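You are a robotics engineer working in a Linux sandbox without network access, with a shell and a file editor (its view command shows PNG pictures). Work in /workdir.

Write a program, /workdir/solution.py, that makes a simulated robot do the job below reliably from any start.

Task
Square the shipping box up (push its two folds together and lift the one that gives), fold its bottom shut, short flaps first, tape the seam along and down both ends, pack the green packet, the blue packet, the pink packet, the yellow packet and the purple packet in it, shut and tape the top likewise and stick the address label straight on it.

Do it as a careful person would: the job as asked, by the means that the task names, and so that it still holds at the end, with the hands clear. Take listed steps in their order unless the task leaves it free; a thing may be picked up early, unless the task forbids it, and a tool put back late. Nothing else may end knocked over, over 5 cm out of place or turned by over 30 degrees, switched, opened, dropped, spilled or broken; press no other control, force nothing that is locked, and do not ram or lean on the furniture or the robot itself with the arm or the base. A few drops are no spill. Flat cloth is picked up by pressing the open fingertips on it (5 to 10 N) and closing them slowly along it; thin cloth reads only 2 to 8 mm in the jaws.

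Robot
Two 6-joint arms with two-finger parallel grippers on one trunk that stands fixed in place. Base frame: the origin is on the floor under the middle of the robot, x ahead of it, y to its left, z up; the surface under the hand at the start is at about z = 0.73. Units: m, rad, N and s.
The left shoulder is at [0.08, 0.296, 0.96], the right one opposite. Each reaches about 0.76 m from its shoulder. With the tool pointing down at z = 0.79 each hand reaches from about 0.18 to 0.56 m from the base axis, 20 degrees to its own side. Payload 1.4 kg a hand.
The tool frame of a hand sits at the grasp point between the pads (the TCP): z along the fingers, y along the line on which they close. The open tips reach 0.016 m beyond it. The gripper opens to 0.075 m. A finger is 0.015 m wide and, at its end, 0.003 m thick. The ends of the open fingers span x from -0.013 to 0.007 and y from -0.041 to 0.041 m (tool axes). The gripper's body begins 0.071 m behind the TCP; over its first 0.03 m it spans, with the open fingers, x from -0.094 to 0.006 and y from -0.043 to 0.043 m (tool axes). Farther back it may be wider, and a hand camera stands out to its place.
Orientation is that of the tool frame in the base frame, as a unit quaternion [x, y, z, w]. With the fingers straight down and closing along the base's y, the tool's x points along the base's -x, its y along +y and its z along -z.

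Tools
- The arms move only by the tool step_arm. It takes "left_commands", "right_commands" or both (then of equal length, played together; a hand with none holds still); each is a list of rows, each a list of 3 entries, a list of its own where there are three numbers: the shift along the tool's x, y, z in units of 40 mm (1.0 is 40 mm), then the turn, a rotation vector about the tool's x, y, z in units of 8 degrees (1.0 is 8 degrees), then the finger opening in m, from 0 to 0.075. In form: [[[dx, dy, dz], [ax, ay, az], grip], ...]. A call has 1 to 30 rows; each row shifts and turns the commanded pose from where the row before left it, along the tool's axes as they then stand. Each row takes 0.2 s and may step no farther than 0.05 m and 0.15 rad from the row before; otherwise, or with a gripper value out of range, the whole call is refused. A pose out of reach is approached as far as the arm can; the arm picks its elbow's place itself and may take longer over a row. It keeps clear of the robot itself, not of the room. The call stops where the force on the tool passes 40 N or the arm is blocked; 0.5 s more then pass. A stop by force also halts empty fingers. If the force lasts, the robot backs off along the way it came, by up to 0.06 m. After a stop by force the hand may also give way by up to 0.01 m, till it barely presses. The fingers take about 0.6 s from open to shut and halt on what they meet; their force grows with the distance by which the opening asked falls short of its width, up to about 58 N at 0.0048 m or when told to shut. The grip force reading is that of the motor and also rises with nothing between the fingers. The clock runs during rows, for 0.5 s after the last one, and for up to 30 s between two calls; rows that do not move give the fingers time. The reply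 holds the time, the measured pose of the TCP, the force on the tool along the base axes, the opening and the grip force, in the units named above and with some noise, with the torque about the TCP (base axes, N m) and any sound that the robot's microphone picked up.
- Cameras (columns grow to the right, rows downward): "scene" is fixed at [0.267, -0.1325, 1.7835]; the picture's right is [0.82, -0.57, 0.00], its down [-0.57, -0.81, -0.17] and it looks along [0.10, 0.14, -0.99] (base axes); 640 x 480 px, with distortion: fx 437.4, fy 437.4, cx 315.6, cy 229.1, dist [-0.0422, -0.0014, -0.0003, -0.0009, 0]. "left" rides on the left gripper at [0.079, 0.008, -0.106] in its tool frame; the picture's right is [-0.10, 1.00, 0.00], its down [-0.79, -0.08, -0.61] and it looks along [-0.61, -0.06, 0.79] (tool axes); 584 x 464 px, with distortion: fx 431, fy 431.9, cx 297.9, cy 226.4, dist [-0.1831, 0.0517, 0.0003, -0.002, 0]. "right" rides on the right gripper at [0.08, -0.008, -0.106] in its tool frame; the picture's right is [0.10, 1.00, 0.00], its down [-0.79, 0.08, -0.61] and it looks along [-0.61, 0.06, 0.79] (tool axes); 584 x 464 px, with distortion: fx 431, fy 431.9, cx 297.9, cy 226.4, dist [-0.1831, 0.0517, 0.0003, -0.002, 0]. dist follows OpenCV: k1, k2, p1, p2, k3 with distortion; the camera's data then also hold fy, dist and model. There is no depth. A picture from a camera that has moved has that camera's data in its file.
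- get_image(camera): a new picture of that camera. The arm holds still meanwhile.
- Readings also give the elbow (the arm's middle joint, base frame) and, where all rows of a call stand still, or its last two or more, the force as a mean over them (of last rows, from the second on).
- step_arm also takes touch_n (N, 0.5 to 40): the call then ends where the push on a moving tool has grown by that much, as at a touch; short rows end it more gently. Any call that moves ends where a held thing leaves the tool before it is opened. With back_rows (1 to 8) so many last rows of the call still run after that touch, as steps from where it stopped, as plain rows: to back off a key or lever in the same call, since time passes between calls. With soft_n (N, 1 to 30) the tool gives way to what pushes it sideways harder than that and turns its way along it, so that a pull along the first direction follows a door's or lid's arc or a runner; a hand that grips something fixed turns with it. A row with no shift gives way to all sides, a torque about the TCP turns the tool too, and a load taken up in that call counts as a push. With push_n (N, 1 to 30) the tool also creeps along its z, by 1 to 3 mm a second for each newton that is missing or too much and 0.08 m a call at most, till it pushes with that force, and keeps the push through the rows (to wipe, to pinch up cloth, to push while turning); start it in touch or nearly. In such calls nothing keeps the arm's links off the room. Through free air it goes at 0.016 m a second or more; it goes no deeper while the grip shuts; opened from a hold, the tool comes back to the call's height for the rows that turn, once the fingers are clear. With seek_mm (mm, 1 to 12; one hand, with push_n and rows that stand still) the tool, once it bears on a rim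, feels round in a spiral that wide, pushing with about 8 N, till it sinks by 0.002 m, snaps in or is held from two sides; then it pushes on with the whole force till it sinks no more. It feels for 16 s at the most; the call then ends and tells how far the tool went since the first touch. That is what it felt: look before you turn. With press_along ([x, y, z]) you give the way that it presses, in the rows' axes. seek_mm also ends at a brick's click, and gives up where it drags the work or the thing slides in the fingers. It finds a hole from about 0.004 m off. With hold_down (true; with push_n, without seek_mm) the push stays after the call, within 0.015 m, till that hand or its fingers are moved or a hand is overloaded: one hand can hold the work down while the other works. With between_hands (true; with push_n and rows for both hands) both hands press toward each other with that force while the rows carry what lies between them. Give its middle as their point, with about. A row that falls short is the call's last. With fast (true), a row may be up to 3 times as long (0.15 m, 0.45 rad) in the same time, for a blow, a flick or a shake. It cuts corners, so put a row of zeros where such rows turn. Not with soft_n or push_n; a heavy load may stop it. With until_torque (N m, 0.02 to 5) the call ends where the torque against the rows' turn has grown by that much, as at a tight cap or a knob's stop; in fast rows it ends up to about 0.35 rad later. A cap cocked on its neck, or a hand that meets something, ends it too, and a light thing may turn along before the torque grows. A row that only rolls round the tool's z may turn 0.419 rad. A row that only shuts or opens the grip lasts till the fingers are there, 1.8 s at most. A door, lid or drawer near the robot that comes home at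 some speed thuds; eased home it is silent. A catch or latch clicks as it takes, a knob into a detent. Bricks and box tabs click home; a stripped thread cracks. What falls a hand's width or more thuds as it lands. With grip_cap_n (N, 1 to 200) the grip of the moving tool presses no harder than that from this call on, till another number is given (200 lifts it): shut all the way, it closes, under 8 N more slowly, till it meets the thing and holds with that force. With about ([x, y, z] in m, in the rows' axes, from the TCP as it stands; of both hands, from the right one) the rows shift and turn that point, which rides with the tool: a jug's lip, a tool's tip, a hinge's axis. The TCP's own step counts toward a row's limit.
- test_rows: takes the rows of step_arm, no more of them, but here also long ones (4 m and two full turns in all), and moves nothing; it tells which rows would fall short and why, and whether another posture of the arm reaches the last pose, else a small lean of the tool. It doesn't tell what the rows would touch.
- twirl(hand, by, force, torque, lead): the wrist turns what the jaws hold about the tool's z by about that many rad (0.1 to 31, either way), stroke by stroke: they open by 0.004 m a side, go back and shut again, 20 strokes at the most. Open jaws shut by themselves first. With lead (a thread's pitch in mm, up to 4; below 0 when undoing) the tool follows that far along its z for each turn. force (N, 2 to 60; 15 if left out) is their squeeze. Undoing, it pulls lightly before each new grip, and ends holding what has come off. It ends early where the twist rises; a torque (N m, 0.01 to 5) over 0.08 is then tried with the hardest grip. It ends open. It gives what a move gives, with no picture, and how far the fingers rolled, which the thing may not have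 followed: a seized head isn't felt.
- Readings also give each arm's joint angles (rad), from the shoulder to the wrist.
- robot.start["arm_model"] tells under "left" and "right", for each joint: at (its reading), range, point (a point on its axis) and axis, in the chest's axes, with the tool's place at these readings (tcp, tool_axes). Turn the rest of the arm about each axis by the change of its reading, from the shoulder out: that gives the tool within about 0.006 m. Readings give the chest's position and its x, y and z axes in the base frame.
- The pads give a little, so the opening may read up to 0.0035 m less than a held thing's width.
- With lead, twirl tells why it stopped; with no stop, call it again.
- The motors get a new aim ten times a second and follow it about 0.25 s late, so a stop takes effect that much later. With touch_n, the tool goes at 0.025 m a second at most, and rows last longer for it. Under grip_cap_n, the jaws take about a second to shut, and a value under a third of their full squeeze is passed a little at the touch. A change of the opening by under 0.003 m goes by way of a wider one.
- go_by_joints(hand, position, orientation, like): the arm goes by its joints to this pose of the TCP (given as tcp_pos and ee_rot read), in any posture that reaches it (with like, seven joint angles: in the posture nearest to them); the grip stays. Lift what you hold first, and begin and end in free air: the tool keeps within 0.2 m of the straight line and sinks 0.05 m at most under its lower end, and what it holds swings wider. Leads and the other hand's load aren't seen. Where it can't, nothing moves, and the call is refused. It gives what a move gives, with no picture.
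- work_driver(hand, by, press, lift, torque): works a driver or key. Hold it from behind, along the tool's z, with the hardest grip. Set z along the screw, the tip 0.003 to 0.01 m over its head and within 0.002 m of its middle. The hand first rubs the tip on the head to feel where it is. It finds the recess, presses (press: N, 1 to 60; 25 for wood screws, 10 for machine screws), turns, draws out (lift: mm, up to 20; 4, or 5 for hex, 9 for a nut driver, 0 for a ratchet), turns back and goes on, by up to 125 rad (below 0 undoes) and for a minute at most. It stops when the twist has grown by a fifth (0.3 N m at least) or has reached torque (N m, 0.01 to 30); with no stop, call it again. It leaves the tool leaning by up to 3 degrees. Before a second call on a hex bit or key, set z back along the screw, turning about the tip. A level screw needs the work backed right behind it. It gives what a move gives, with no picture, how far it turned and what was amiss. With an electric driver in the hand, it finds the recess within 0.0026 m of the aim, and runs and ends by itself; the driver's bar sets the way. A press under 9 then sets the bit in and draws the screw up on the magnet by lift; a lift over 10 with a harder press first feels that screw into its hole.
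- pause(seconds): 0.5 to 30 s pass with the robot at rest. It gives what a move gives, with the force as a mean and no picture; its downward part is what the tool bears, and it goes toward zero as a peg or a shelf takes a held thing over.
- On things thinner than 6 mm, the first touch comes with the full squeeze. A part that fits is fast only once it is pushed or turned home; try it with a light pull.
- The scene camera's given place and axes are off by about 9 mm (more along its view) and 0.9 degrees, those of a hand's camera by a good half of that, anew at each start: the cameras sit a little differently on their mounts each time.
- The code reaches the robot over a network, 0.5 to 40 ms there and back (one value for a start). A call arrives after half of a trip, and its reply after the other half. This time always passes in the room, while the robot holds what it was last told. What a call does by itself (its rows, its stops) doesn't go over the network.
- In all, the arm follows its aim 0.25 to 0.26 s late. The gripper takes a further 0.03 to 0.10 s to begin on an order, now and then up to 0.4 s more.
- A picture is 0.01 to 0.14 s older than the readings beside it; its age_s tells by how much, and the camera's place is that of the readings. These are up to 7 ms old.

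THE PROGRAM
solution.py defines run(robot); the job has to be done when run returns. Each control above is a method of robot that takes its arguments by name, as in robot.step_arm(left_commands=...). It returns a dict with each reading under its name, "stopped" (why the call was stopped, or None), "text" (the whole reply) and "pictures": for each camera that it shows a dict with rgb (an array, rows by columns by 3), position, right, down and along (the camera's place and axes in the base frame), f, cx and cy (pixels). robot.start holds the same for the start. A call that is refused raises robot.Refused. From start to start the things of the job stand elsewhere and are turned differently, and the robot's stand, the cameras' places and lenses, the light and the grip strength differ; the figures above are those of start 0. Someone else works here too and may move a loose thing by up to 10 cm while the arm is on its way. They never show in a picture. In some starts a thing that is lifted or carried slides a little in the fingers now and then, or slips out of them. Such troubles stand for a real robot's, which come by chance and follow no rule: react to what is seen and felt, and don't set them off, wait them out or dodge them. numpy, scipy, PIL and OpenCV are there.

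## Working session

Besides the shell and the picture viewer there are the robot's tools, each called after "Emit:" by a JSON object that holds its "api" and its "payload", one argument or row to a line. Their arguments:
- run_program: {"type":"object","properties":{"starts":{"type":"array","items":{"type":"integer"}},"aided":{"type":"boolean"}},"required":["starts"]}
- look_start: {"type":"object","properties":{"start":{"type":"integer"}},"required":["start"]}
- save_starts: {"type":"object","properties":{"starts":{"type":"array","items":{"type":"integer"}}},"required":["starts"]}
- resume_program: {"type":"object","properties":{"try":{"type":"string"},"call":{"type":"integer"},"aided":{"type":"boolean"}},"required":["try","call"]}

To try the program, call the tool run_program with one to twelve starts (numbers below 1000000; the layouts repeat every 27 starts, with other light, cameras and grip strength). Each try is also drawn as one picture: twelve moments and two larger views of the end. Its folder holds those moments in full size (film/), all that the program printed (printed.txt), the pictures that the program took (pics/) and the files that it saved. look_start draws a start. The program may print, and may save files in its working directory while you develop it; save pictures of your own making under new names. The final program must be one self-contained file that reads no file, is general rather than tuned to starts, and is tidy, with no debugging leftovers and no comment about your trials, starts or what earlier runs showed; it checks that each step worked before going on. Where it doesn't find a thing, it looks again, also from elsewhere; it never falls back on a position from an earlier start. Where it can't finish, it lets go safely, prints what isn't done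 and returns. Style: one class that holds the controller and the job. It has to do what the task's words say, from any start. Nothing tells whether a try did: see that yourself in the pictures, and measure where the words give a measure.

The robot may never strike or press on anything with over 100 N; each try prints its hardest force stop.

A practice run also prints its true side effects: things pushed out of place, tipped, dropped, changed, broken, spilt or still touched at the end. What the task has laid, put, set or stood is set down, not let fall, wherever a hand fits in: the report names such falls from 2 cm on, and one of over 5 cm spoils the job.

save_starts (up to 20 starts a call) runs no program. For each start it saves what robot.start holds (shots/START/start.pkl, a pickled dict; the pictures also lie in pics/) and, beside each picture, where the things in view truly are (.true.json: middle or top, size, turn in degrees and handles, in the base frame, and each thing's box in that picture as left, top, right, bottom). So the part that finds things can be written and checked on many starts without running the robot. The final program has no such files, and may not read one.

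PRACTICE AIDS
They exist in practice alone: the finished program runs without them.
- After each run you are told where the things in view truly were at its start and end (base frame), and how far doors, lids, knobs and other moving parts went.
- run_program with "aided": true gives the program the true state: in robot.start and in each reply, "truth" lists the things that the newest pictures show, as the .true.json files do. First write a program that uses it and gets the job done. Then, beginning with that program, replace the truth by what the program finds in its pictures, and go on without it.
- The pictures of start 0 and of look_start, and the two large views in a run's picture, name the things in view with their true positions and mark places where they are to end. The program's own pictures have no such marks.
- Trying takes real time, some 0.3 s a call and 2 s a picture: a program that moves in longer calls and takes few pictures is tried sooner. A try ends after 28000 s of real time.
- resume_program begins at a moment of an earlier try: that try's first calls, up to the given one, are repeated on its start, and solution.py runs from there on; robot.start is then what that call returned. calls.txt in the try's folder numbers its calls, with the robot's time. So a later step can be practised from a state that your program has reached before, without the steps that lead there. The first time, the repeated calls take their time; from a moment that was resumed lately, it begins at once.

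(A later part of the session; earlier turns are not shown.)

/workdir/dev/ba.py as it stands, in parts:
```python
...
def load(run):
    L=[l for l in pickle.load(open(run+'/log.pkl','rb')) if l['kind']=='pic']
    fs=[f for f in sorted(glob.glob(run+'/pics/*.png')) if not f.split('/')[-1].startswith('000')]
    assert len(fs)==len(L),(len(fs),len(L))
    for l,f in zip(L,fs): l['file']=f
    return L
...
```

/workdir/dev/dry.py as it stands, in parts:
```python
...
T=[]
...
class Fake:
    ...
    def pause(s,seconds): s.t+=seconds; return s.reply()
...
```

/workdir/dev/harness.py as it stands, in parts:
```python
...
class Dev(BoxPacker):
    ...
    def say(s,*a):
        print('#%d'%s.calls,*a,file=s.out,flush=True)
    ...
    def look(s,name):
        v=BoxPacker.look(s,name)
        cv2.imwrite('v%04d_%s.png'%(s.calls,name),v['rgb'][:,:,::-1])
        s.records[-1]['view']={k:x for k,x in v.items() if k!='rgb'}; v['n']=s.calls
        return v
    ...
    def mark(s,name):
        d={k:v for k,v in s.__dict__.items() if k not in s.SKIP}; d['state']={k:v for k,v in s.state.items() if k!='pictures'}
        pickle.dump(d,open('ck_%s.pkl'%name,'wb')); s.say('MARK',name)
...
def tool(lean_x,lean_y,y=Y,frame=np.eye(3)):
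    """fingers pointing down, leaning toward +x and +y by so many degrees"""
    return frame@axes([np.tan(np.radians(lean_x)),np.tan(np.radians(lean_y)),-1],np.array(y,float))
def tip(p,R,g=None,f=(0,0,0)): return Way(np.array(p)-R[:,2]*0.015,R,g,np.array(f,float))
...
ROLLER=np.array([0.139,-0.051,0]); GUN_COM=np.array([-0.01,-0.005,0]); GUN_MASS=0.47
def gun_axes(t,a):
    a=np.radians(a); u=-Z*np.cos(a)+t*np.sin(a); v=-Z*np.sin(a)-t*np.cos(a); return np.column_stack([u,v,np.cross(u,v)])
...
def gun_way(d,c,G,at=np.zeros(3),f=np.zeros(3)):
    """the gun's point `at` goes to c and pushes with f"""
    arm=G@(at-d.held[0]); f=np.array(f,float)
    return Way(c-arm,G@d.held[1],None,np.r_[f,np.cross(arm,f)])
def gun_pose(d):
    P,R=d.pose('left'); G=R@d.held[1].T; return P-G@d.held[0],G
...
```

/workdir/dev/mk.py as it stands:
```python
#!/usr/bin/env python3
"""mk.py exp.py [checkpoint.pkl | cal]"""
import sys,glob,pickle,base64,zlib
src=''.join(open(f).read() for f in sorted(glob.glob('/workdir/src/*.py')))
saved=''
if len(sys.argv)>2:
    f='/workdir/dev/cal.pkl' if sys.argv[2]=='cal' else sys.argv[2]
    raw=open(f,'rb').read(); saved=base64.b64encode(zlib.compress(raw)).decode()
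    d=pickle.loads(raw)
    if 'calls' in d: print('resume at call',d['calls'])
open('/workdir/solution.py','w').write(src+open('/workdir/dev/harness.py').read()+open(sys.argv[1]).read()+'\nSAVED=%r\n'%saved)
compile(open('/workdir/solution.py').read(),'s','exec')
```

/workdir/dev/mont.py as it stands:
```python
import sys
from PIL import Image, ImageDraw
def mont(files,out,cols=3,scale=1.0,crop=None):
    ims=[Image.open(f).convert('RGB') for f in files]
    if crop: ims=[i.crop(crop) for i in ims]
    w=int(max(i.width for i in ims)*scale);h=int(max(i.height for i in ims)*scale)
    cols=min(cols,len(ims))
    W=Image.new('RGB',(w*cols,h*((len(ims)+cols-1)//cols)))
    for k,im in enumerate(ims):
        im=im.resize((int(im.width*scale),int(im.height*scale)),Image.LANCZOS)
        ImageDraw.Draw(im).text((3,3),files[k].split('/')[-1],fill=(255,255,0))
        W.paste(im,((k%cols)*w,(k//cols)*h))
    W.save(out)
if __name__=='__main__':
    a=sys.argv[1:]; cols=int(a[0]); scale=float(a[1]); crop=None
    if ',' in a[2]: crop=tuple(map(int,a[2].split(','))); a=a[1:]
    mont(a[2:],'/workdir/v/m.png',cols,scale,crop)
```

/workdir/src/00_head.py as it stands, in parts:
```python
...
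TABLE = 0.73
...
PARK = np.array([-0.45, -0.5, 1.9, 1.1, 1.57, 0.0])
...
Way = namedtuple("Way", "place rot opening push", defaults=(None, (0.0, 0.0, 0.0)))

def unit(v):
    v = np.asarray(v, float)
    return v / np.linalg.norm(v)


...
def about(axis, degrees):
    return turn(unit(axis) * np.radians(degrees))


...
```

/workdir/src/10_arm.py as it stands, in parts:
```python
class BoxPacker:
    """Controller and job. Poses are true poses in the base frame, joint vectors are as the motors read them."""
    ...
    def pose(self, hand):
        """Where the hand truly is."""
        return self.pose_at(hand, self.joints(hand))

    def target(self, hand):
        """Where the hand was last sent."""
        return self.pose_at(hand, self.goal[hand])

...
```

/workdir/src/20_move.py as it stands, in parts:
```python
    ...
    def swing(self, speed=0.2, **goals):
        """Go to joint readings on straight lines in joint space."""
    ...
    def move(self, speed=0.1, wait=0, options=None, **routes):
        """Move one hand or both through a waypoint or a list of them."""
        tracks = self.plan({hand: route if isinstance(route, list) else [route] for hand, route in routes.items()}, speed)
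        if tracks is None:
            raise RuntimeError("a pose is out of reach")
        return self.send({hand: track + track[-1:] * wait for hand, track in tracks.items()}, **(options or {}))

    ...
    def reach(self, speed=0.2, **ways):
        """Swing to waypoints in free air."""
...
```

View /workdir/v/m.png

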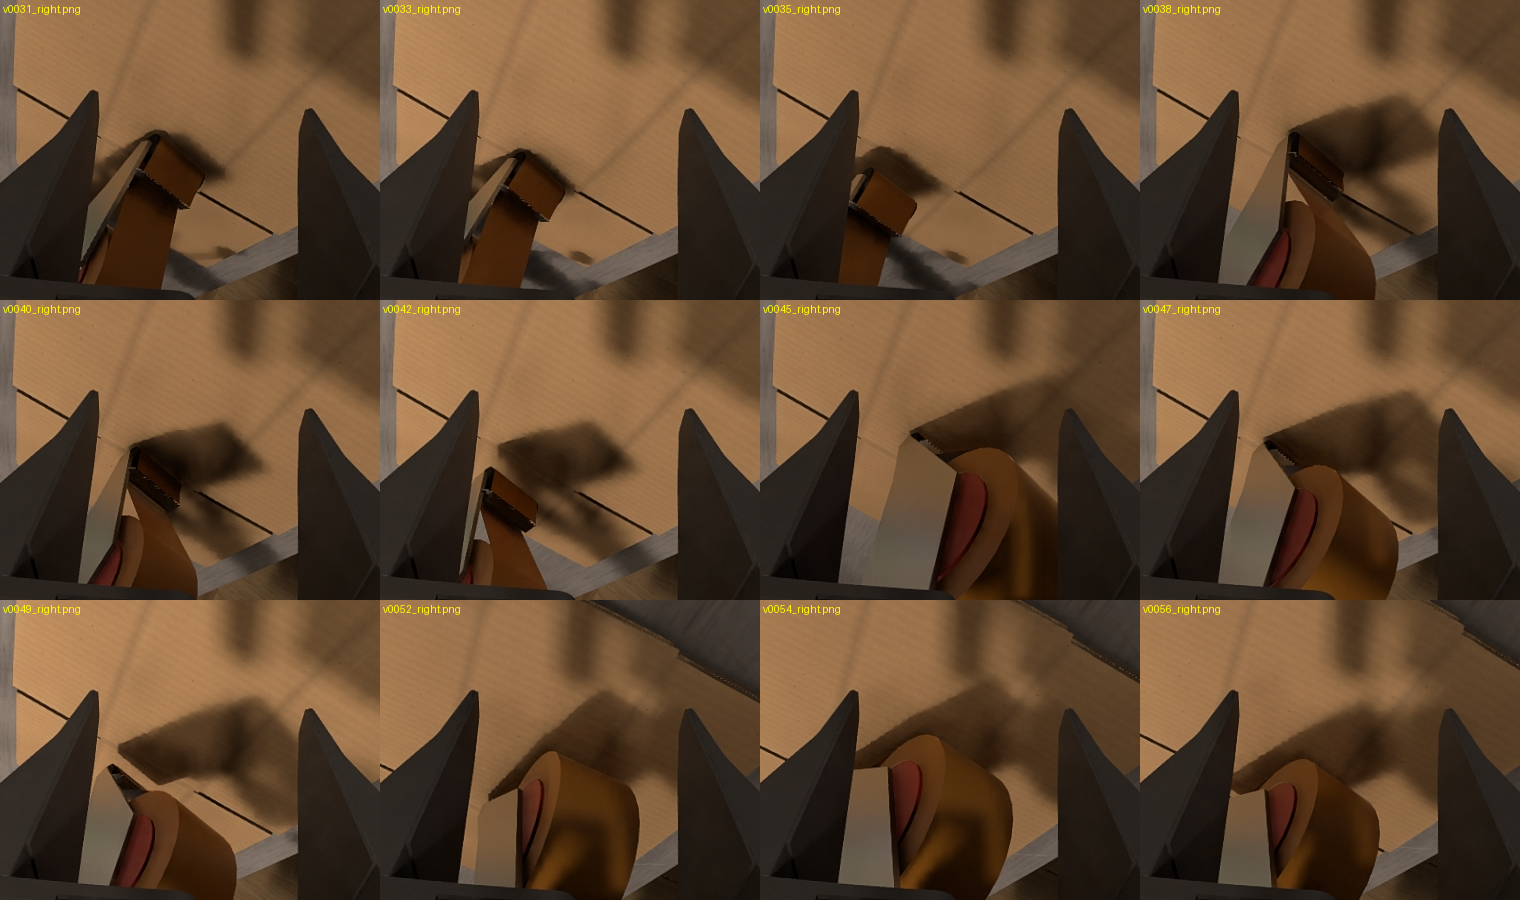

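```bash
cd /workdir; cat > dev/e8.py <<'E'
def main(d):
    p,R=d.target('right'); d.move(right=Way(p-Y*0.07+Z*0.01,R)); d.swing(right=PARK)
    for S,phi in (([0.40,0.2,0.741],60),([0.285,-0.03,0.744],88),([0.53,0.0,0.744],80),([0.36,0.36,0.73],95)):
        t=about(Z,phi)@X; S=np.array(S); a=-30
        W=lambda s,z,a,f=0,pull=0:gun_way(d,S+t*s+Z*(z+0.012),gun_axes(t,a),ROLLER,-Z*f+t*pull)
        d.move(left=W(0.0,0.03,a))
        d.move(0.02,wait=5,left=[W(0.0,0,a),W(0.0,0,a,8)]); c,G=gun_pose(d); d.say(a,'roller',c+G@ROLLER-S,G[:,2])
        d.move(0.02,left=W(0.07,0,a,8));  c,G=gun_pose(d); d.say(a,'roller',c+G@ROLLER-S,G[:,2])
        d.move(0.04,left=[W(0.07,0,a,0),W(0.09,0.04,a,0)]); d.look('scene')
E
python3 dev/mk.py dev/e8.py runs/020_start9/ck_ready.pkl; python3 dev/dry.py 9
```

```text
resume at call 25
dry: 67 s, 47 calls
```

Emit:
{"api": "resume_program", "payload": {
  "try": "runs/020_start9",
  "call": 25,
  "aided": true
}}

```text
start 9: the program ran to its end; ended at 117 s after 22 calls; force stops 0; side effects: tape gun is still touched; picture: runs/022_start9/film.png
truly, at the start (base frame, m): shipping box middle [0.415, 0.185, 0.732], turned -90.0 degrees; green packet middle [0.61, 0.27, 0.746], turned -87.0 degrees; shipping box inside top [0.37, 0.185, 0.818], turned -90.0 degrees; blue packet middle [0.61, 0.15, 0.745], turned -92.0 degrees; pink packet middle [0.654, 0.033, 0.742], turned -7.0 degrees; yellow packet middle [0.651, -0.132, 0.744], turned -78.0 degrees; purple packet middle [0.391, -0.2, 0.742], turned 75.0 degrees; address label middle [0.48, -0.2, 0.805], turned -90.0 degrees; shipping box back bottom flap middle [0.321, 0.015, 0.742], turned to 0.0 degrees (shut 90.0, open 0.0); shipping box back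 wall middle [0.415, 0.015, 0.742], turned to 178.0 degrees (shut 90.0, open 0.0); shipping box left bottom flap middle [0.325, 0.22, 0.739], turned to 0.0 degrees (shut 90.0, open 0.0); shipping box back top flap middle [0.509, 0.015, 0.742], turned to 0.0 degrees (shut 90.0, open 0.0); label feeder middle [0.506, -0.2, 0.767], turned -90.0 degrees; shipping box front bottom flap middle [0.321, 0.185, 0.732], turned to 0.0 degrees (shut 90.0, open 0.0); shipping box left wall middle [0.415, 0.22, 0.739], turned to 2.0 degrees (shut 90.0, open 0.0); shipping box left top flap middle [0.505, 0.22, 0.739], turned to 0.0 degrees (shut 90.0, open 0.0)
truly, at the end (base frame, m): green packet middle [0.61, 0.27, 0.746], turned -87.0 degrees; shipping box inside top [0.37, 0.185, 0.818], turned -90.0 degrees; blue packet middle [0.61, 0.15, 0.745], turned -92.0 degrees; pink packet middle [0.654, 0.033, 0.742], turned -7.0 degrees; yellow packet middle [0.651, -0.132, 0.744], turned -78.0 degrees; purple packet middle [0.391, -0.2, 0.742], turned 75.0 degrees; address label middle [0.48, -0.2, 0.805], turned -90.0 degrees; red tape gun middle [0.352, 0.489, 0.948], turned -85.0 degrees; shipping box left bottom flap middle [0.325, 0.22, 0.739], turned to 0.0 degrees (shut 90.0, open 0.0); shipping box left wall middle [0.415, 0.22, 0.739], turned to 2.0 degrees (shut 90.0, open 0.0); shipping box left top flap middle [0.505, 0.22, 0.739], turned to 0.0 degrees (shut 90.0, open 0.0); shipping box front bottom flap middle [0.321, 0.185, 0.732], turned to 0.1 degrees (shut 90.0, open 0.0); label feeder middle [0.506, -0.2, 0.767], turned -90.0 degrees
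truly, parts that move: shipping box back bottom flap turns from 90 (shut) to 0 (open) degrees: 0 at the start, 0 to 0.4 on the way, 0.4 at the end; shipping box back wall turns from 90 (shut) to 0 (open) degrees: 178 at the start, 178 to 178 on the way, 178 at the end; shipping box left bottom flap turns from 90 (shut) to 0 (open) degrees: 0 at the start, 0 to 0 on the way, 0 at the end; shipping box back top flap turns from 90 (shut) to 0 (open) degrees: 0 at the start, 0 to 0.5 on the way, 0.5 at the end; shipping box front bottom flap turns from 90 (shut) to 0 (open) degrees: 0 at the start, 0 to 0.1 on the way, 0.1 at the end; shipping box left wall turns from 90 (shut) to 0 (open) degrees: 2 at the start, 2 to 2 on the way, 2 at the end; shipping box left top flap turns from 90 (shut) to 0 (open) degrees: 0 at the start, 0 to 0 on the way, 0 at the end; shipping box front top flap turns from 90 (shut) to 0 (open) degrees: 0 at the start, 0 to 0 on the way, 0 at the end
```

```bash
cd /workdir; R=$(ls -d runs/* | tail -1); grep -v BOX $R/log.txt | cut -c1-200 | tail -32; python3 dev/mont.py 2 2.0 80,120,440,440 $(ls $R/v*scene.png | tail -4)
```

```text
#26 53.8 |r [ 0.415 -0.079  0.848] e[ 1.8 -1.   1.4] 0.6d F[-0.4  0.  -0. ] g75.1/0  
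#27 59.3 |r [ 0.264 -0.401  1.076] e[-4. -0.  2.] 0.6d F[ 0.9 -0.2 -1. ] g75.1/0  
#28 61.9 |l [0.443 0.258 0.973] e[3.2 1.  2.6] 1.3d F[-2.3  0.9 -0.2] g21.8/60  
#29 66.4 |l [0.441 0.258 0.942] e[1.  1.2 1.2] 1.9d F[ 2.1 -0.1 -8.4] g21.8/60  
#29 -30 roller [0.0062 0.0043 0.0113] [-0.8641  0.5031 -0.017 ]
#30 70.6 |l [0.475 0.315 0.938] e[-0.2 -3.  -2.5] 1.0d F[ 1.7  1.5 -7. ] g21.8/60  
#30 -30 roller [0.0338 0.0577 0.0097] [-0.8578  0.514  -0.0013]
#31 73.5 |l [0.488 0.337 0.983] e[2.6 1.5 2.6] 1.7d F[-2.   0.3 -0.5] g21.8/60  
#33 77.8 |l [0.294 0.041 0.973] e[ 0.   1.8 -0.4] 0.2d F[-1.5  0.7  0.7] g21.8/60  
#34 81.0 |l [0.294 0.042 0.94 ] e[ 0.   2.5 -3.9] 0.8d F[-3.9  2.8 -9.4] g21.8/60  left hand out of reach, approached as far as the arm can: row 13 (row 13: the arm would meet the robot's body; short 
#34 -30 roller [-0.0003  0.0049  0.0073] [-0.9996  0.0296  0.004 ]
#35 83.7 |l [0.292 0.08  0.94 ] e[ -4.3 -28.8  -3.6] 1.2d F[ 30.6  -9.4 -23.6] g21.8/60  left hand out of reach, approached as far as the arm can: row 11 (row 11: the arm would meet the robot's body; 
#35 -30 roller [-0.0027  0.0444  0.0072] [-0.9989  0.046   0.0012]
#36 86.2 |l [0.297 0.134 0.98 ] e[ 0.1  5.1 -3.2] 3.2d F[ 1.3 -1.4  1.2] g21.8/60  
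#38 89.4 |l [0.55  0.075 0.966] e[ 1.5  7.1 -7.3] 3.7d F[ 3.1 -2.4 -1.2] g21.8/60  
#39 94.0 |l [0.549 0.076 0.942] e[ 0.4  8.4 -2. ] 3.6d F[ 1.7 -0.8 -9.9] g21.8/60  
#39 -30 roller [0.0049 0.0193 0.0061] [-0.9834  0.1808 -0.0155]
#40 98.1 |l [0.56  0.144 0.944] e[0.2 7.2 0.1] 3.3d F[  7.1  -2.6 -10.1] g21.8/60  
#40 -30 roller [0.0151 0.0866 0.0084] [-0.9835  0.1806 -0.007 ]
#41 101.0 |l [0.564 0.159 0.979] e[ 0.6  3.2 -4.3] 3.8d F[-0.5 -0.7  0.9] g21.8/60  
#43 105.2 |l [0.358 0.435 0.973] e[-1.6  5.2 13. ] 4.6d F[ 4.3 -1.   6. ] g21.8/60  
#44 109.8 |l [0.355 0.44  0.935] e[-5.1 10.   5.8] 5.1d F[16.3  0.5 -1.3] g21.8/60  
#44 -30 roller [-0.0111  0.0257  0.0128] [-0.9955 -0.0912  0.0247]
#45 113.9 |l [0.35  0.509 0.935] e[-4.   9.1  5.5] 5.2d F[6.8 1.5 4.1] g21.8/60  
#45 -30 roller [-0.0179  0.0935  0.0128] [-0.9942 -0.1008  0.0377]
#46 117.0 |l [0.353 0.527 0.993] e[ 0.4  7.1 23.1] 5.3d F[ 1.9 -0.   7.8] g21.8/60  
#47 MARK end
```

View /workdir/v/m.png

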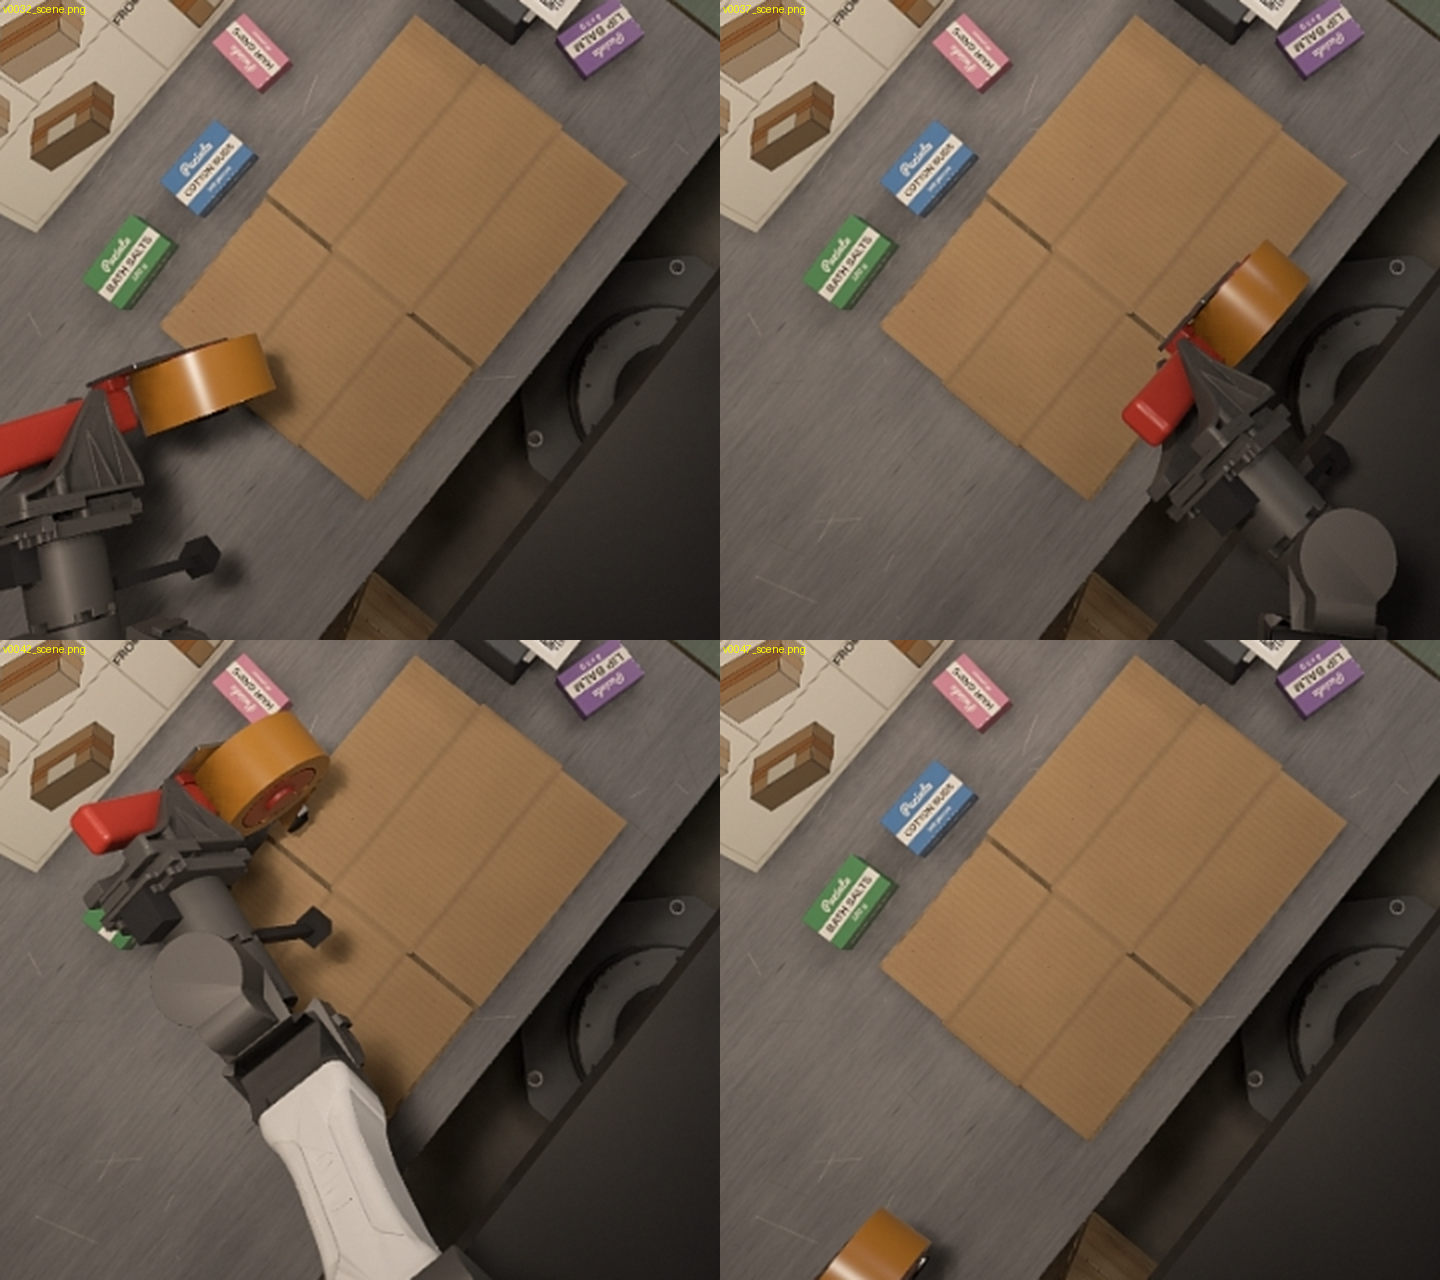

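```bash
cd /workdir
grep "out of reach" runs/022_start9/log.txt | cut -c120-700; grep -E "BOX" runs/016_start9/log.txt | cut -c1-150; python3 - <<'E'
import pickle
rec=pickle.load(open('/workdir/runs/016_start9/rec.pkl','rb'))
for t in rec[-1]['reply']['truth']:
    if 'box' in t['name']: print({k:v for k,v in t.items() if k not in('box','shut_open','moves')})
E
```

```text
s far as the arm can: row 13 (row 13: the arm would meet the robot's body; short by 0.004 m and 0.017 rad)
ched as far as the arm can: row 11 (row 11: the arm would meet the robot's body; short by 0.006 m and 0.017 rad)
#2 BOX [0.415, 0.185, 0.732] yaw -90.0 tilt 0  backB=0 backT=0 backW=178 frontB=0 leftB=0 leftT=0 leftW=2
#8 BOX [0.416, 0.187, 0.736] yaw -90.0 tilt 2  backB=0 backW=178 frontB=0 leftB=0 leftT=0 leftW=2 rightB=-0 rightW=2
#11 BOX [0.414, 0.185, 0.747] yaw -90.0 tilt 3  backB=0 backW=178 frontB=0 leftB=0 leftT=0 leftW=2 rightB=-0 rightW=2
#14 BOX [0.417, 0.184, 0.765] yaw -91.0 tilt 5  backB=0 backW=178 frontB=-0 leftB=0 leftT=0 leftW=2 rightB=-0 rightW=2
#17 BOX [0.419, 0.183, 0.786] yaw -92.0 tilt 7  backB=0 backW=178 frontB=-0 leftB=0 leftT=0 leftW=2 rightB=-0 rightW=2
#20 BOX [0.416, 0.152, 0.766] yaw -94.0 tilt 17  backB=0 backW=110 frontB=1 leftB=0 leftT=0 leftW=70 rightB=-0 rightW=70
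#23 BOX [0.409, 0.113, 0.783] yaw -93.0 tilt 24  backB=0 backW=74 frontB=1 leftB=0 leftT=0 leftW=106 rightB=-0 rightT=0 rightW=106
#26 BOX [0.406, 0.102, 0.792] yaw -95.0 tilt 27  backB=0 backW=63 frontB=1 leftB=0 leftT=0 leftW=117 rightB=-0 rightT=0 rightW=117
#29 BOX [0.405, 0.093, 0.795] yaw -95.0 tilt 32  backB=0 backW=52 frontB=1 leftB=0 leftT=0 leftW=128 rightB=-0 rightT=0 rightW=128
#32 BOX [0.406, 0.094, 0.777] yaw -94.0 tilt 22  backB=0 backW=63 frontB=1 leftB=0 leftT=0 leftW=117 rightB=-0 rightT=0 rightW=117
#35 BOX [0.407, 0.099, 0.756] yaw -93.0 tilt 12  backB=0 backW=76 frontB=1 leftB=0 leftT=0 leftW=104 rightB=-0 rightT=0 rightW=104
#38 BOX [0.408, 0.098, 0.738] yaw -93.0 tilt 3  backB=0 backW=84 frontB=1 leftB=0 leftT=0 leftW=96 rightB=-0 rightT=0 rightW=96
#41 BOX [0.408, 0.097, 0.732] yaw -93.0 tilt 0  backB=0 backW=88 frontB=0 leftB=0 leftT=0 leftW=92 rightB=-0 rightT=0 rightW=92
#44 BOX [0.408, 0.097, 0.732] yaw -93.0 tilt 0  backB=0 backT=0 backW=94 leftB=0 leftT=0 leftW=86 rightB=-0 rightT=0 rightW=86
#46 BOX [0.408, 0.098, 0.732] yaw -93.0 tilt 0  backB=0 backT=0 backW=94 leftB=0 leftT=0 leftW=86 rightB=-0 rightT=0 rightW=86
{'name': 'shipping box', 'centre': [0.408, 0.098, 0.732], 'size': [0.24, 0.101, 0.004], 'yaw': -93.0, 'tilt': 0, 'foot_top_z': [0.73, 0.734]}
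{'name': 'shipping box inside', 'top': [0.364, 0.1, 0.818], 'size': [0.228, 0.158], 'yaw': -93.0}
{'name': 'shipping box left wall', 'centre': [0.413, 0.213, 0.819], 'axis': [-1.0, 0.04, 0.0], 'pivot': [0.413, 0.204, 0.903], 'now': 85.5}
{'name': 'shipping box right wall', 'centre': [0.403, -0.031, 0.818], 'axis': [-1.0, 0.04, 0.0], 'pivot': [0.403, -0.022, 0.733], 'now': 85.5}
{'name': 'shipping box left bottom flap', 'centre': [0.324, 0.217, 0.819], 'handles': [[0.289, 0.216, 0.846]], 'axis': [0.0, -0.08, 1.0], 'pivot': [0.367, 0.215, 0.819], 'now': 0.0}
{'name': 'shipping box right bottom flap', 'centre': [0.313, -0.027, 0.818], 'handles': [[0.278, -0.023, 0.791]], 'axis': [0.0, 0.08, -1.0], 'pivot': [0.356, -0.029, 0.818], 'now': -0.0}
{'name': 'shipping box back wall', 'centre': [0.408, 0.085, 0.905], 'axis': [-1.0, 0.04, 0.0], 'pivot': [0.402, -0.035, 0.903], 'now': 94.5}
{'name': 'shipping box left top flap', 'centre': [0.503, 0.209, 0.819], 'handles': [[0.538, 0.207, 0.819]], 'axis': [0.0, 0.08, -1.0], 'pivot': [0.46, 0.211, 0.819], 'now': 0.0}
{'name': 'shipping box right top flap', 'centre': [0.492, -0.034, 0.818], 'handles': [[0.527, -0.036, 0.818]], 'axis': [0.0, -0.08, 1.0], 'pivot': [0.449, -0.033, 0.818], 'now': 0.4}
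{'name': 'shipping box back bottom flap', 'centre': [0.314, 0.089, 0.905], 'handles': [[0.277, 0.051, 0.905]], 'axis': [-0.04, -1.0, 0.0], 'pivot': [0.357, 0.087, 0.905], 'now': 0.0}
{'name': 'shipping box back top flap', 'centre': [0.501, 0.08, 0.905], 'handles': [[0.536, 0.079, 0.905]], 'axis': [0.04, 1.0, 0.0], 'pivot': [0.458, 0.082, 0.905], 'now': 0.0}
```

```bash
cd /workdir; python3 - <<'E'
s=open('src/00_head.py').read()
s=s.replace('''

def unit(v):''','''
# The box. Its axes run along the seam, from the front wall to the back wall, and from the bottom to the top.
# Walls are in the order left, right, front, back; flaps[0] are the bottom's angles (0 open, 90 shut), flaps[1] the top's.
Box = namedtuple("Box", "centre rot skew flaps")
LENGTH, WIDTH, CARD, FLAP = 0.24, 0.17, 0.0035, 0.086
HALF_HEIGHT = np.array([0.047, 0.047, 0.0505, 0.0505])


def unit(v):''',1)
open('src/00_head.py','w').write(s)
E
cat > src/40_box.py <<'E'

    # ---------------------------------------------------------------- the box's shape

    @staticmethod
    def panels(box):
        """Blocks of the four walls, the bottom's flaps and the top's. Axes: along the crease, away from it, outward."""
        lean = np.array([-np.cos(np.radians(box.skew)), np.sin(np.radians(box.skew)), 0])
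        side = np.array([lean[1], -lean[0], 0])
        along, outward = np.array([lean, -lean, X, -X]), np.array([side, -side, -Y, Y])
        middle = np.array([X * LENGTH, -X * LENGTH, -lean * WIDTH, lean * WIDTH]) / 2 + outward * CARD / 2
        span = np.array([WIDTH, WIDTH, LENGTH, LENGTH]) / 2
        blocks = [(middle[i], np.column_stack([along[i], Z, outward[i]]), (span[i], HALF_HEIGHT[i], CARD / 2)) for i in range(4)]
        for end, up in enumerate((-Z, Z)):
            for i, angle in enumerate(np.radians(box.flaps[end])):
                away, face = up * np.cos(angle) - outward[i] * np.sin(angle), outward[i] * np.cos(angle) + up * np.sin(angle)
                blocks.append((middle[i] + up * HALF_HEIGHT[i] + away * FLAP / 2, np.column_stack([along[i], away, face]),
                               (span[i] - 0.003, FLAP / 2, CARD / 2)))
        return [(box.centre + box.rot @ centre, box.rot @ rot, np.array(half)) for centre, rot, half in blocks]
E
cat >> dev/harness.py <<'E'
WALLS=('left','right','front','back')
def fit_truth(T,last=None):
    """Box from truth entries"""
    sk=[t['now'] if k!='back wall' else 180-t['now'] for k,t in T.items() if k.endswith(' wall')]
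    sk=np.mean(sk) if sk else last.skew
    fl=np.zeros((2,4)) if last is None else last.flaps.copy()
    for e,en in enumerate(('bottom','top')):
        for i,w in enumerate(WALLS):
            if f'{w} {en} flap' in T: fl[e,i]=T[f'{w} {en} flap']['now']
    P=BoxPacker.panels(Box(np.zeros(3),np.eye(3),sk,fl)); A=[];B=[]
    for i,w in enumerate(WALLS):
        k='shipping box' if w=='front' else w+' wall'
        if k in T: A.append(P[i][0]); B.append(T[k]['centre'])
        for e,en in enumerate(('bottom','top')):
            t=T.get(f'{w} {en} flap')
            if t: c,R,h=P[4+4*e+i]; A+=[c,c-R[:,1]*h[1]]; B+=[t['centre'],t['pivot']]
    A,B=np.array(A),np.array(B)
    a,b=A.mean(0),B.mean(0); U,_,Vt=np.linalg.svd((B-b).T@(A-a)); R=U@np.diag([1,1,np.linalg.det(U@Vt)])@Vt
    return Box(b-R@a,R,sk,fl),np.abs((A-a)@R.T+b-B).max()
def true_box(d,look=('scene',),quiet=False):
    for c in look: d.look(c)
    if DRY and getattr(d,'box',None): return d.box
    n=max(t['call'] for k,t in d.T.items() if 'flap' in k)
    d.box,e=fit_truth({k:t for k,t in d.T.items() if t['call']==n},getattr(d,'box',None))
    b=d.box
    if not quiet: d.say('BOX',b.centre.round(3),'a',b.rot[:,0].round(2),'h',b.rot[:,2].round(2),'skew %.1f'%b.skew,b.flaps.round().astype(int).tolist(),'err %.1f'%(e*1000))
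    return b
def gap_tips(d):
    (p,R),(q,S)=d.pose('left'),d.pose('right'); return np.linalg.norm(p+R[:,2]*0.015-q-S[:,2]*0.015)
def dev_square(d,over=118):
    b=true_box(d); F=np.column_stack([b.rot[:,2],b.rot[:,0],b.rot[:,1]]); F=about(Z,np.degrees(np.arctan2(F[1,0],F[0,0])))
    c=d.panels(b)[2][0].copy(); c[2]=TABLE
    P=lambda x,y,z:c+F@[x,y,z]
    RL=tool(15,-12,frame=F); RR=tool(30,20,frame=F)
    pl=lambda y,z,f=0,up=0:tip(P(-0.025,y,z),RL,0.0,F@[0,-f,up])
    pr=lambda y,z,f=0,up=0:tip(P(-0.03,y,z),RR,0.0,F@[0,f,up])
    d.reach(left=pl(0.13,0.09),right=pr(-0.302,0.1))
    d.move(left=pl(0.13,0.025),right=pr(-0.302,0.025))
    d.move(0.015,left=pl(0.13,0.006),right=pr(-0.302,0.008))
    d.move(0.02,left=[pl(0.122,0.006,1),pl(0.122,0.006,8),pl(0.122,0.035,8,0.5)],right=[pr(-0.29,0.008,1),pr(-0.29,0.008,8),pr(-0.29,0.05,8,0.5)])
    for f in (12,16,20,24,28):
        d.move(0.1,left=pl(0.122,0.035,f,0.5),right=pr(-0.29,0.05,f,0.5)); true_box(d); d.say('D',gap_tips(d))
        if gap_tips(d)<0.404: break
    def arc(th,be,f,out=0):
        ly,lly=np.interp(th,[30,115],[20,30]),np.interp(th,[30,115],[14,40])
        be,ga=np.radians([be,th-be])
        L=0.24*np.array([np.cos(be),np.sin(be)]); R=0.17*np.array([-np.cos(ga),np.sin(ga)]); u=unit(L-R)
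        H=np.array([-0.085-(L[0]+R[0])/2,0.002])
        return dict(left=tip(P(-0.025,*(H+L+[0.001+out,0.003])),tool(15,-lly,frame=F),0.0,-f*F@[0,*u]),right=tip(P(-0.03,*(H+R+[0,-0.001]-u*out)),tool(30-th/12,ly,frame=F),0.0,f*F@[0,*u]))
    for a in ((35,10,12),(50,12,7),(70,14,5),(90,14,4),(105,12,3.5),(over,10,3.5)):
        d.move(0.04,**arc(*a)); true_box(d); d.say('D',gap_tips(d))
    for a in ((105,4,1.5),(95,0.5,0.5),(90,0.5,0,0.004),(90,0.5,0,0.02)):
        d.move(0.04,**arc(*a)); true_box(d); d.say('D',gap_tips(d))
    w=arc(90,0.5,0,0.03)
    d.move(0.1,left=w['left']._replace(place=w['left'].place+F@[0,0.04,0.15]),right=w['right']._replace(place=w['right'].place+F@[0,-0.03,0.03]))
    true_box(d)
E
cat > dev/e9.py <<'E'
def main(d):
    d.swing(left=PARK,right=PARK)
    dev_square(d,122); d.mark('square')
    d.robot.pause(seconds=20); true_box(d)
E
python3 dev/mk.py dev/e9.py cal; python3 dev/dry.py 9
```

```text
Traceback (most recent call last):
  File "solution.py", line 582, in run
    try: main(d)
         ~~~~^^^
  File "solution.py", line 692, in main
    dev_square(d,122); d.mark('square')
                       ~~~~~~^^^^^^^^^^
  File "solution.py", line 575, in mark
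    pickle.dump(d,open('ck_%s.pkl'%name,'wb')); s.say('MARK',name)
    ~~~~~~~~~~~^^^^^^^^^^^^^^^^^^^^^^^^^^^^^^^
_pickle.PicklingError: Can't pickle <class '__main__.Box'>: attribute lookup Box on __main__ failed
Traceback (most recent call last):
  File "/workdir/dev/dry.py", line 28, in <module>
    f=Fake(); G['DRY']=True; G['run'](f); print('dry: %.0f s, %d calls'%(f.t,G['DEV'][0].calls))
                             ~~~~~~~~^^^
  File "solution.py", line 585, in run
    d.mark('end'); pickle.dump(d.records,open('rec.pkl','wb'))
    ~~~~~~^^^^^^^
  File "solution.py", line 575, in mark
    pickle.dump(d,open('ck_%s.pkl'%name,'wb')); s.say('MARK',name)
    ~~~~~~~~~~~^^^^^^^^^^^^^^^^^^^^^^^^^^^^^^^
_pickle.PicklingError: Can't pickle <class '__main__.Box'>: attribute lookup Box on __main__ failed
```

Emit:
{"api": "run_program", "payload": {
  "starts": [9],
  "aided": true
}}

```text
start 9: the program crashed; ended at 32 s after 30 calls; force stops 0; side effects: none; picture: runs/023_start9/film.png
truly, at the start (base frame, m): shipping box middle [0.415, 0.185, 0.732], turned -90.0 degrees; green packet middle [0.61, 0.27, 0.746], turned -87.0 degrees; shipping box inside top [0.37, 0.185, 0.818], turned -90.0 degrees; blue packet middle [0.61, 0.15, 0.745], turned -92.0 degrees; pink packet middle [0.654, 0.033, 0.742], turned -7.0 degrees; yellow packet middle [0.651, -0.132, 0.744], turned -78.0 degrees; purple packet middle [0.391, -0.2, 0.742], turned 75.0 degrees; address label middle [0.48, -0.2, 0.805], turned -90.0 degrees; shipping box back bottom flap middle [0.321, 0.015, 0.742], turned to 0.0 degrees (shut 90.0, open 0.0); shipping box back wall middle [0.415, 0.015, 0.742], turned to 178.0 degrees (shut 90.0, open 0.0); shipping box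 left bottom flap middle [0.325, 0.22, 0.739], turned to 0.0 degrees (shut 90.0, open 0.0); shipping box back top flap middle [0.509, 0.015, 0.742], turned to 0.0 degrees (shut 90.0, open 0.0); label feeder middle [0.506, -0.2, 0.767], turned -90.0 degrees; shipping box front bottom flap middle [0.321, 0.185, 0.732], turned to 0.0 degrees (shut 90.0, open 0.0); shipping box left wall middle [0.415, 0.22, 0.739], turned to 2.0 degrees (shut 90.0, open 0.0); shipping box left top flap middle [0.505, 0.22, 0.739], turned to 0.0 degrees (shut 90.0, open 0.0)
truly, at the end (base frame, m): shipping box middle [0.421, 0.146, 0.753], turned -96.0 degrees; green packet middle [0.61, 0.27, 0.746], turned -87.0 degrees; shipping box inside top [0.376, 0.165, 0.837], turned -96.0 degrees; blue packet middle [0.61, 0.15, 0.745], turned -92.0 degrees; pink packet middle [0.654, 0.033, 0.742], turned -7.0 degrees; yellow packet middle [0.651, -0.132, 0.744], turned -78.0 degrees; purple packet middle [0.391, -0.2, 0.742], turned 75.0 degrees; address label middle [0.48, -0.2, 0.805], turned -90.0 degrees; shipping box right wall middle [0.398, -0.054, 0.789], turned to 2.0 degrees (shut 90.0, open 0.0); shipping box back wall middle [0.402, -0.019, 0.79], turned to 178.0 degrees (shut 90.0, open 0.0); shipping box left bottom flap middle [0.335, 0.192, 0.752], turned to -1.1 degrees (shut 90.0, open 0.0); shipping box left wall middle [0.425, 0.182, 0.754], turned to 2.0 degrees (shut 90.0, open 0.0); shipping box back bottom flap middle [0.309, -0.009, 0.787], turned to 0.3 degrees (shut 90.0, open 0.0); shipping box right top flap middle [0.488, -0.064, 0.792], turned to 0.9 degrees (shut 90.0, open 0.0); shipping box back top flap middle [0.495, -0.029, 0.793], turned to -0.5 degrees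 (shut 90.0, open 0.0); shipping box front bottom flap middle [0.328, 0.157, 0.751], turned to 1.3 degrees (shut 90.0, open 0.0)
truly, parts that move: shipping box back bottom flap turns from 90 (shut) to 0 (open) degrees: 0 at the start, 0 to 0.3 on the way, 0.3 at the end; shipping box back wall turns from 90 (shut) to 0 (open) degrees: 178 at the start, 177.9 to 178 on the way, 178 at the end; shipping box left bottom flap turns from 90 (shut) to 0 (open) degrees: 0 at the start, -1.2 to 0 on the way, -1.1 at the end; shipping box back top flap turns from 90 (shut) to 0 (open) degrees: 0 at the start, -0.6 to 0 on the way, -0.5 at the end; shipping box front bottom flap turns from 90 (shut) to 0 (open) degrees: 0 at the start, 0 to 1.3 on the way, 1.3 at the end; shipping box left wall turns from 90 (shut) to 0 (open) degrees: 2 at the start, 2 to 2.1 on the way, 2 at the end; shipping box left top flap turns from 90 (shut) to 0 (open) degrees: 0 at the start, 0 to 0 on the way, 0 at the end; shipping box front top flap turns from 90 (shut) to 0 (open) degrees: 0 at the start, 0 to 0 on the way, 0 at the end
Traceback (most recent call last):
  File "solution.py", line 582, in run
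    try: main(d)
         ~~~~^^^
  File "solution.py", line 692, in main
    dev_square(d,122); d.mark('square')
                       ~~~~~~^^^^^^^^^^
  File "solution.py", line 575, in mark
    pickle.dump(d,open('ck_%s.pkl'%name,'wb')); s.say('MARK',name)
    ~~~~~~~~~~~^^^^^^^^^^^^^^^^^^^^^^^^^^^^^^^
_pickle.PicklingError: Can't pickle <class '<run_path>.Box'>: import of module '<run_path>' failed

Traceback (most recent call last):
  File "solution.py", line 585, in run
    d.mark('end'); pickle.dump(d.records,open('rec.pkl','wb'))
    ~~~~~~^^^^^^^
  File "solution.py", line 575, in mark
    pickle.dump(d,open('ck_%s.pkl'%name,'wb')); s.say('MARK',name)
    ~~~~~~~~~~~^^^^^^^^^^^^^^^^^^^^^^^^^^^^^^^
_pickle.PicklingError: Can't pickle <class '<run_path>.Box'>: import of module '<run_path>' failed
```

```bash
cd /workdir; R=$(ls -d runs/* | tail -1); cut -c1-200 $R/log.txt | tail -60
```

```text
#1 3.4 |l [0.268 0.396 1.071] e[-1.4 -1.3 -0.4] 0.5d F[ 0.3  0.2 -0.3] g74.9/0 |r [ 0.268 -0.4    1.073] e[-0.1  0.6 -0.5] 0.3d F[-0.  -0.1  0.2] g75.0/0  
#2 BOX [0.415 0.1   0.735] a [0.   1.   0.02] h [ 1. -0. -0.] skew 2.0 [[0, 0, 0, 0], [0, 0, 0, 0]] err 0.4
#3 6.6 |l [0.385 0.319 0.831] e[-1.7  1.  -3.1] 0.3d F[-0.1 -0.3 -0.1] g0.0/41 |r [ 0.375 -0.123  0.841] e[-2.8 -1.7 -1.9] 0.6d F[ 0.9  0.9 -1.8] g0.0/40  
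#4 7.9 |l [0.384 0.318 0.769] e[-1.7  0.3 -0.3] 0.1d F[ 0.2 -0.4 -1.3] g0.0/40 |r [ 0.376 -0.123  0.766] e[-1.5 -1.1 -1.3] 0.4d F[ 0.8  0.8 -2. ] g0.0/41  
#5 10.0 |l [0.383 0.318 0.749] e[-2.8  0.2 -1. ] 0.3d F[ 0.2 -0.4 -0.9] g0.0/40 |r [ 0.373 -0.122  0.748] e[-4.1 -0.6 -2.6] 0.5d F[-0.1 -0.1  0.3] g0.0/41  
#6 14.7 |l [0.385 0.307 0.779] e[-1.  -3.2 -0.1] 0.7d F[-0.1 -7.1  1.8] g0.0/40 |r [ 0.38  -0.106  0.795] e[2.2 3.5 2.6] 0.7d F[-0.8  6.9  2. ] g0.0/40  
#7 15.7 |l [0.385 0.306 0.78 ] e[-0.7 -4.1  0.6] 0.8d F[  0.  -11.    1.7] g0.0/40 |r [ 0.379 -0.105  0.795] e[1.7 4.5 2.7] 0.8d F[-0.9 10.6  2.4] g0.0/40  
#8 BOX [0.416 0.101 0.774] a [ 0.01  1.   -0.03] h [ 1.   -0.01 -0.02] skew 2.0 [[0, 0, 0, 0], [0, 0, 0, 0]] err 0.6
#8 D 0.4035029044149398
#9 17.1 |l [0.385 0.303 0.789] e[-0.9  3.1 -1.6] 1.9d F[ -0.2 -12.8   4.5] g0.0/40 |r [ 0.375 -0.106  0.811] e[-3.3 -6.2 -4.7] 1.9d F[-1.3 12.3  2.1] g0.0/40  
#10 BOX [0.413 0.099 0.784] a [ 0.02  1.   -0.04] h [ 1.   -0.02 -0.08] skew 2.0 [[0, 0, 0, 0], [0, 0, 0, 0]] err 0.6
#10 D 0.40243170619135216
#11 18.7 |l [0.39  0.305 0.797] e[ 3.9 14.1 -1.6] 4.1d F[ -0.1 -10.    4. ] g0.0/40 |r [ 0.373 -0.106  0.839] e[ -5.1 -16.1  -9.8] 4.5d F[-1.5  9.2  2.6] g0.0/40  
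#12 BOX [0.415 0.099 0.802] a [ 0.04  0.99 -0.09] h [ 1.   -0.04 -0.08] skew 2.0 [[0, 0, 0, 0], [0, 0, 0, 0]] err 0.5
#12 D 0.4046118447764935
#13 20.5 |l [0.394 0.301 0.801] e[ 8.1 29.7 -5.6] 8.4d F[ -0.3 -12.    4.6] g0.0/41 |r [ 0.37  -0.104  0.867] e[ -9.1 -34.  -17.2] 8.7d F[ 0.1 11.3  0.1] g0.0/40  
#14 BOX [0.415 0.097 0.818] a [ 0.06  0.99 -0.15] h [ 0.99 -0.07 -0.09] skew 2.0 [[0, 0, 0, 0], [0, 0, 0, 0]] err 0.8
#14 D 0.4030737641848234
#15 22.1 |l [0.409 0.297 0.793] e[ 22.   51.5 -12.4] 13.9d F[ -1.8 -15.7   4.7] g0.0/41 |r [ 0.36  -0.098  0.88 ] e[-19.4 -54.7 -28.3] 13.9d F[ 1.3 14.1 -1.5] g0.0/40  
#16 BOX [0.419 0.095 0.818] a [ 0.12  0.98 -0.18] h [ 0.99 -0.12 -0.04] skew 2.1 [[0, 0, 0, 0], [0, 0, 0, 0]] err 0.7
#16 D 0.3999762609109861
#17 23.5 |l [0.383 0.211 0.803] e[ -3.3 -11.6   6.1] 3.2d F[ 0.1 -0.5  0. ] g0.0/40 |r [ 0.374 -0.012  0.911] e[-5.6  7.8 -2.4] 1.9d F[0.3 0.6 0. ] g0.0/41  
#18 BOX [0.408 0.041 0.774] a [ 0.09  0.98 -0.17] h [ 1.   -0.09  0.03] skew 2.0 [[-1, 0, 1, 0], [0, 0, 0, -1]] err 0.6
#18 D 0.23258222827145256
#19 24.9 |l [0.385 0.186 0.796] e[ -2.2 -10.9   7.9] 3.2d F[ 0.2 -0.6 -0. ] g0.0/41 |r [0.374 0.016 0.9  ] e[-6.3  9.  -1.3] 1.7d F[ 0.1 -0.1  0.2] g0.0/41  
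#20 BOX [0.408 0.041 0.774] a [ 0.09  0.98 -0.17] h [ 1.   -0.09  0.03] skew 2.0 [[-1, 0, 1, 0], [0, 0, 0, -1]] err 0.6
#20 D 0.18409502361207253
#21 26.2 |l [0.383 0.207 0.767] e[-3.4 -6.2  3. ] 1.6d F[0.1 0.7 0.5] g0.0/41 |r [ 0.377 -0.008  0.907] e[-2.9  2.2 -3.2] 0.7d F[-0.3 -0.7  0.7] g0.0/41  
#22 BOX [0.408 0.041 0.774] a [ 0.09  0.98 -0.17] h [ 1.   -0.09  0.03] skew 2.0 [[-1, 0, 1, 0], [0, 0, 0, -1]] err 0.6
#22 D 0.243289378103448
#23 27.4 |l [0.384 0.212 0.761] e[ -2.7 -11.   11.8] 4.0d F[ 1.2  0.4 -5.4] g0.0/40 |r [ 0.378 -0.019  0.911] e[-1.3  0.4 -2.1] 0.6d F[ 0.1 -0.4  0.2] g0.0/40  
#24 BOX [0.408 0.041 0.773] a [ 0.09  0.98 -0.17] h [ 1.   -0.09  0.03] skew 2.0 [[-1, 0, 1, 0], [0, 0, 0, -1]] err 0.6
#24 D 0.26186699128227986
#25 28.4 |l [0.384 0.22  0.761] e[ -2.3 -13.7  11.4] 4.6d F[ 0.5  2.4 -4.9] g0.0/40 |r [ 0.377 -0.032  0.914] e[-2.1 -1.4 -1.4] 0.5d F[-0.1 -0.4  0.9] g0.0/40  
#26 BOX [0.409 0.048 0.773] a [ 0.1   0.98 -0.17] h [ 1.   -0.09  0.03] skew 2.0 [[-1, 0, 1, 0], [0, 0, 0, -1]] err 0.7
#26 D 0.28148544794009056
#27 29.7 |l [0.389 0.239 0.76 ] e[  2.7 -10.8  10.5] 4.0d F[ 0.3  1.3 -5. ] g0.0/40 |r [ 0.378 -0.045  0.924] e[-1.2 -1.1 -1.4] 0.5d F[-0.1 -0.2  0.8] g0.0/41  
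#28 BOX [0.412 0.063 0.771] a [ 0.11  0.98 -0.16] h [ 0.99 -0.11  0.03] skew 2.0 [[-1, 0, 1, 0], [0, 0, 0, 0]] err 0.6
#28 D 0.31401046905648927
#29 31.9 |l [0.387 0.297 0.902] e[ 0.3 -2.3  2.8] 0.7d F[0.1 0.8 0.1] g0.0/40 |r [ 0.379 -0.08   0.962] e[-0.4  1.8  1.1] 0.2d F[-0.2 -0.9  1.9] g0.0/40  
#30 BOX [0.411 0.064 0.771] a [ 0.11  0.98 -0.16] h [ 0.99 -0.11  0.03] skew 2.0 [[-1, 0, 1, 0], [0, 0, 0, 0]] err 0.4
#30 Traceback (most recent call last):
  File "solution.py", line 582, in run
    try: main(d)
         ~~~~^^^
  File "solution.py", line 692, in main
    dev_square(d,122); d.mark('square')
                       ~~~~~~^^^^^^^^^^
  File "solution.py", line 575, in mark
    pickle.dump(d,open('ck_%s.pkl'%name,'wb')); s.say('MARK',name)
    ~~~~~~~~~~~^^^^^^^^^^^^^^^^^^^^^^^^^^^^^^^
_pickle.PicklingError: Can't pickle <class '<run_path>.Box'>: import of module '<run_path>' failed
```

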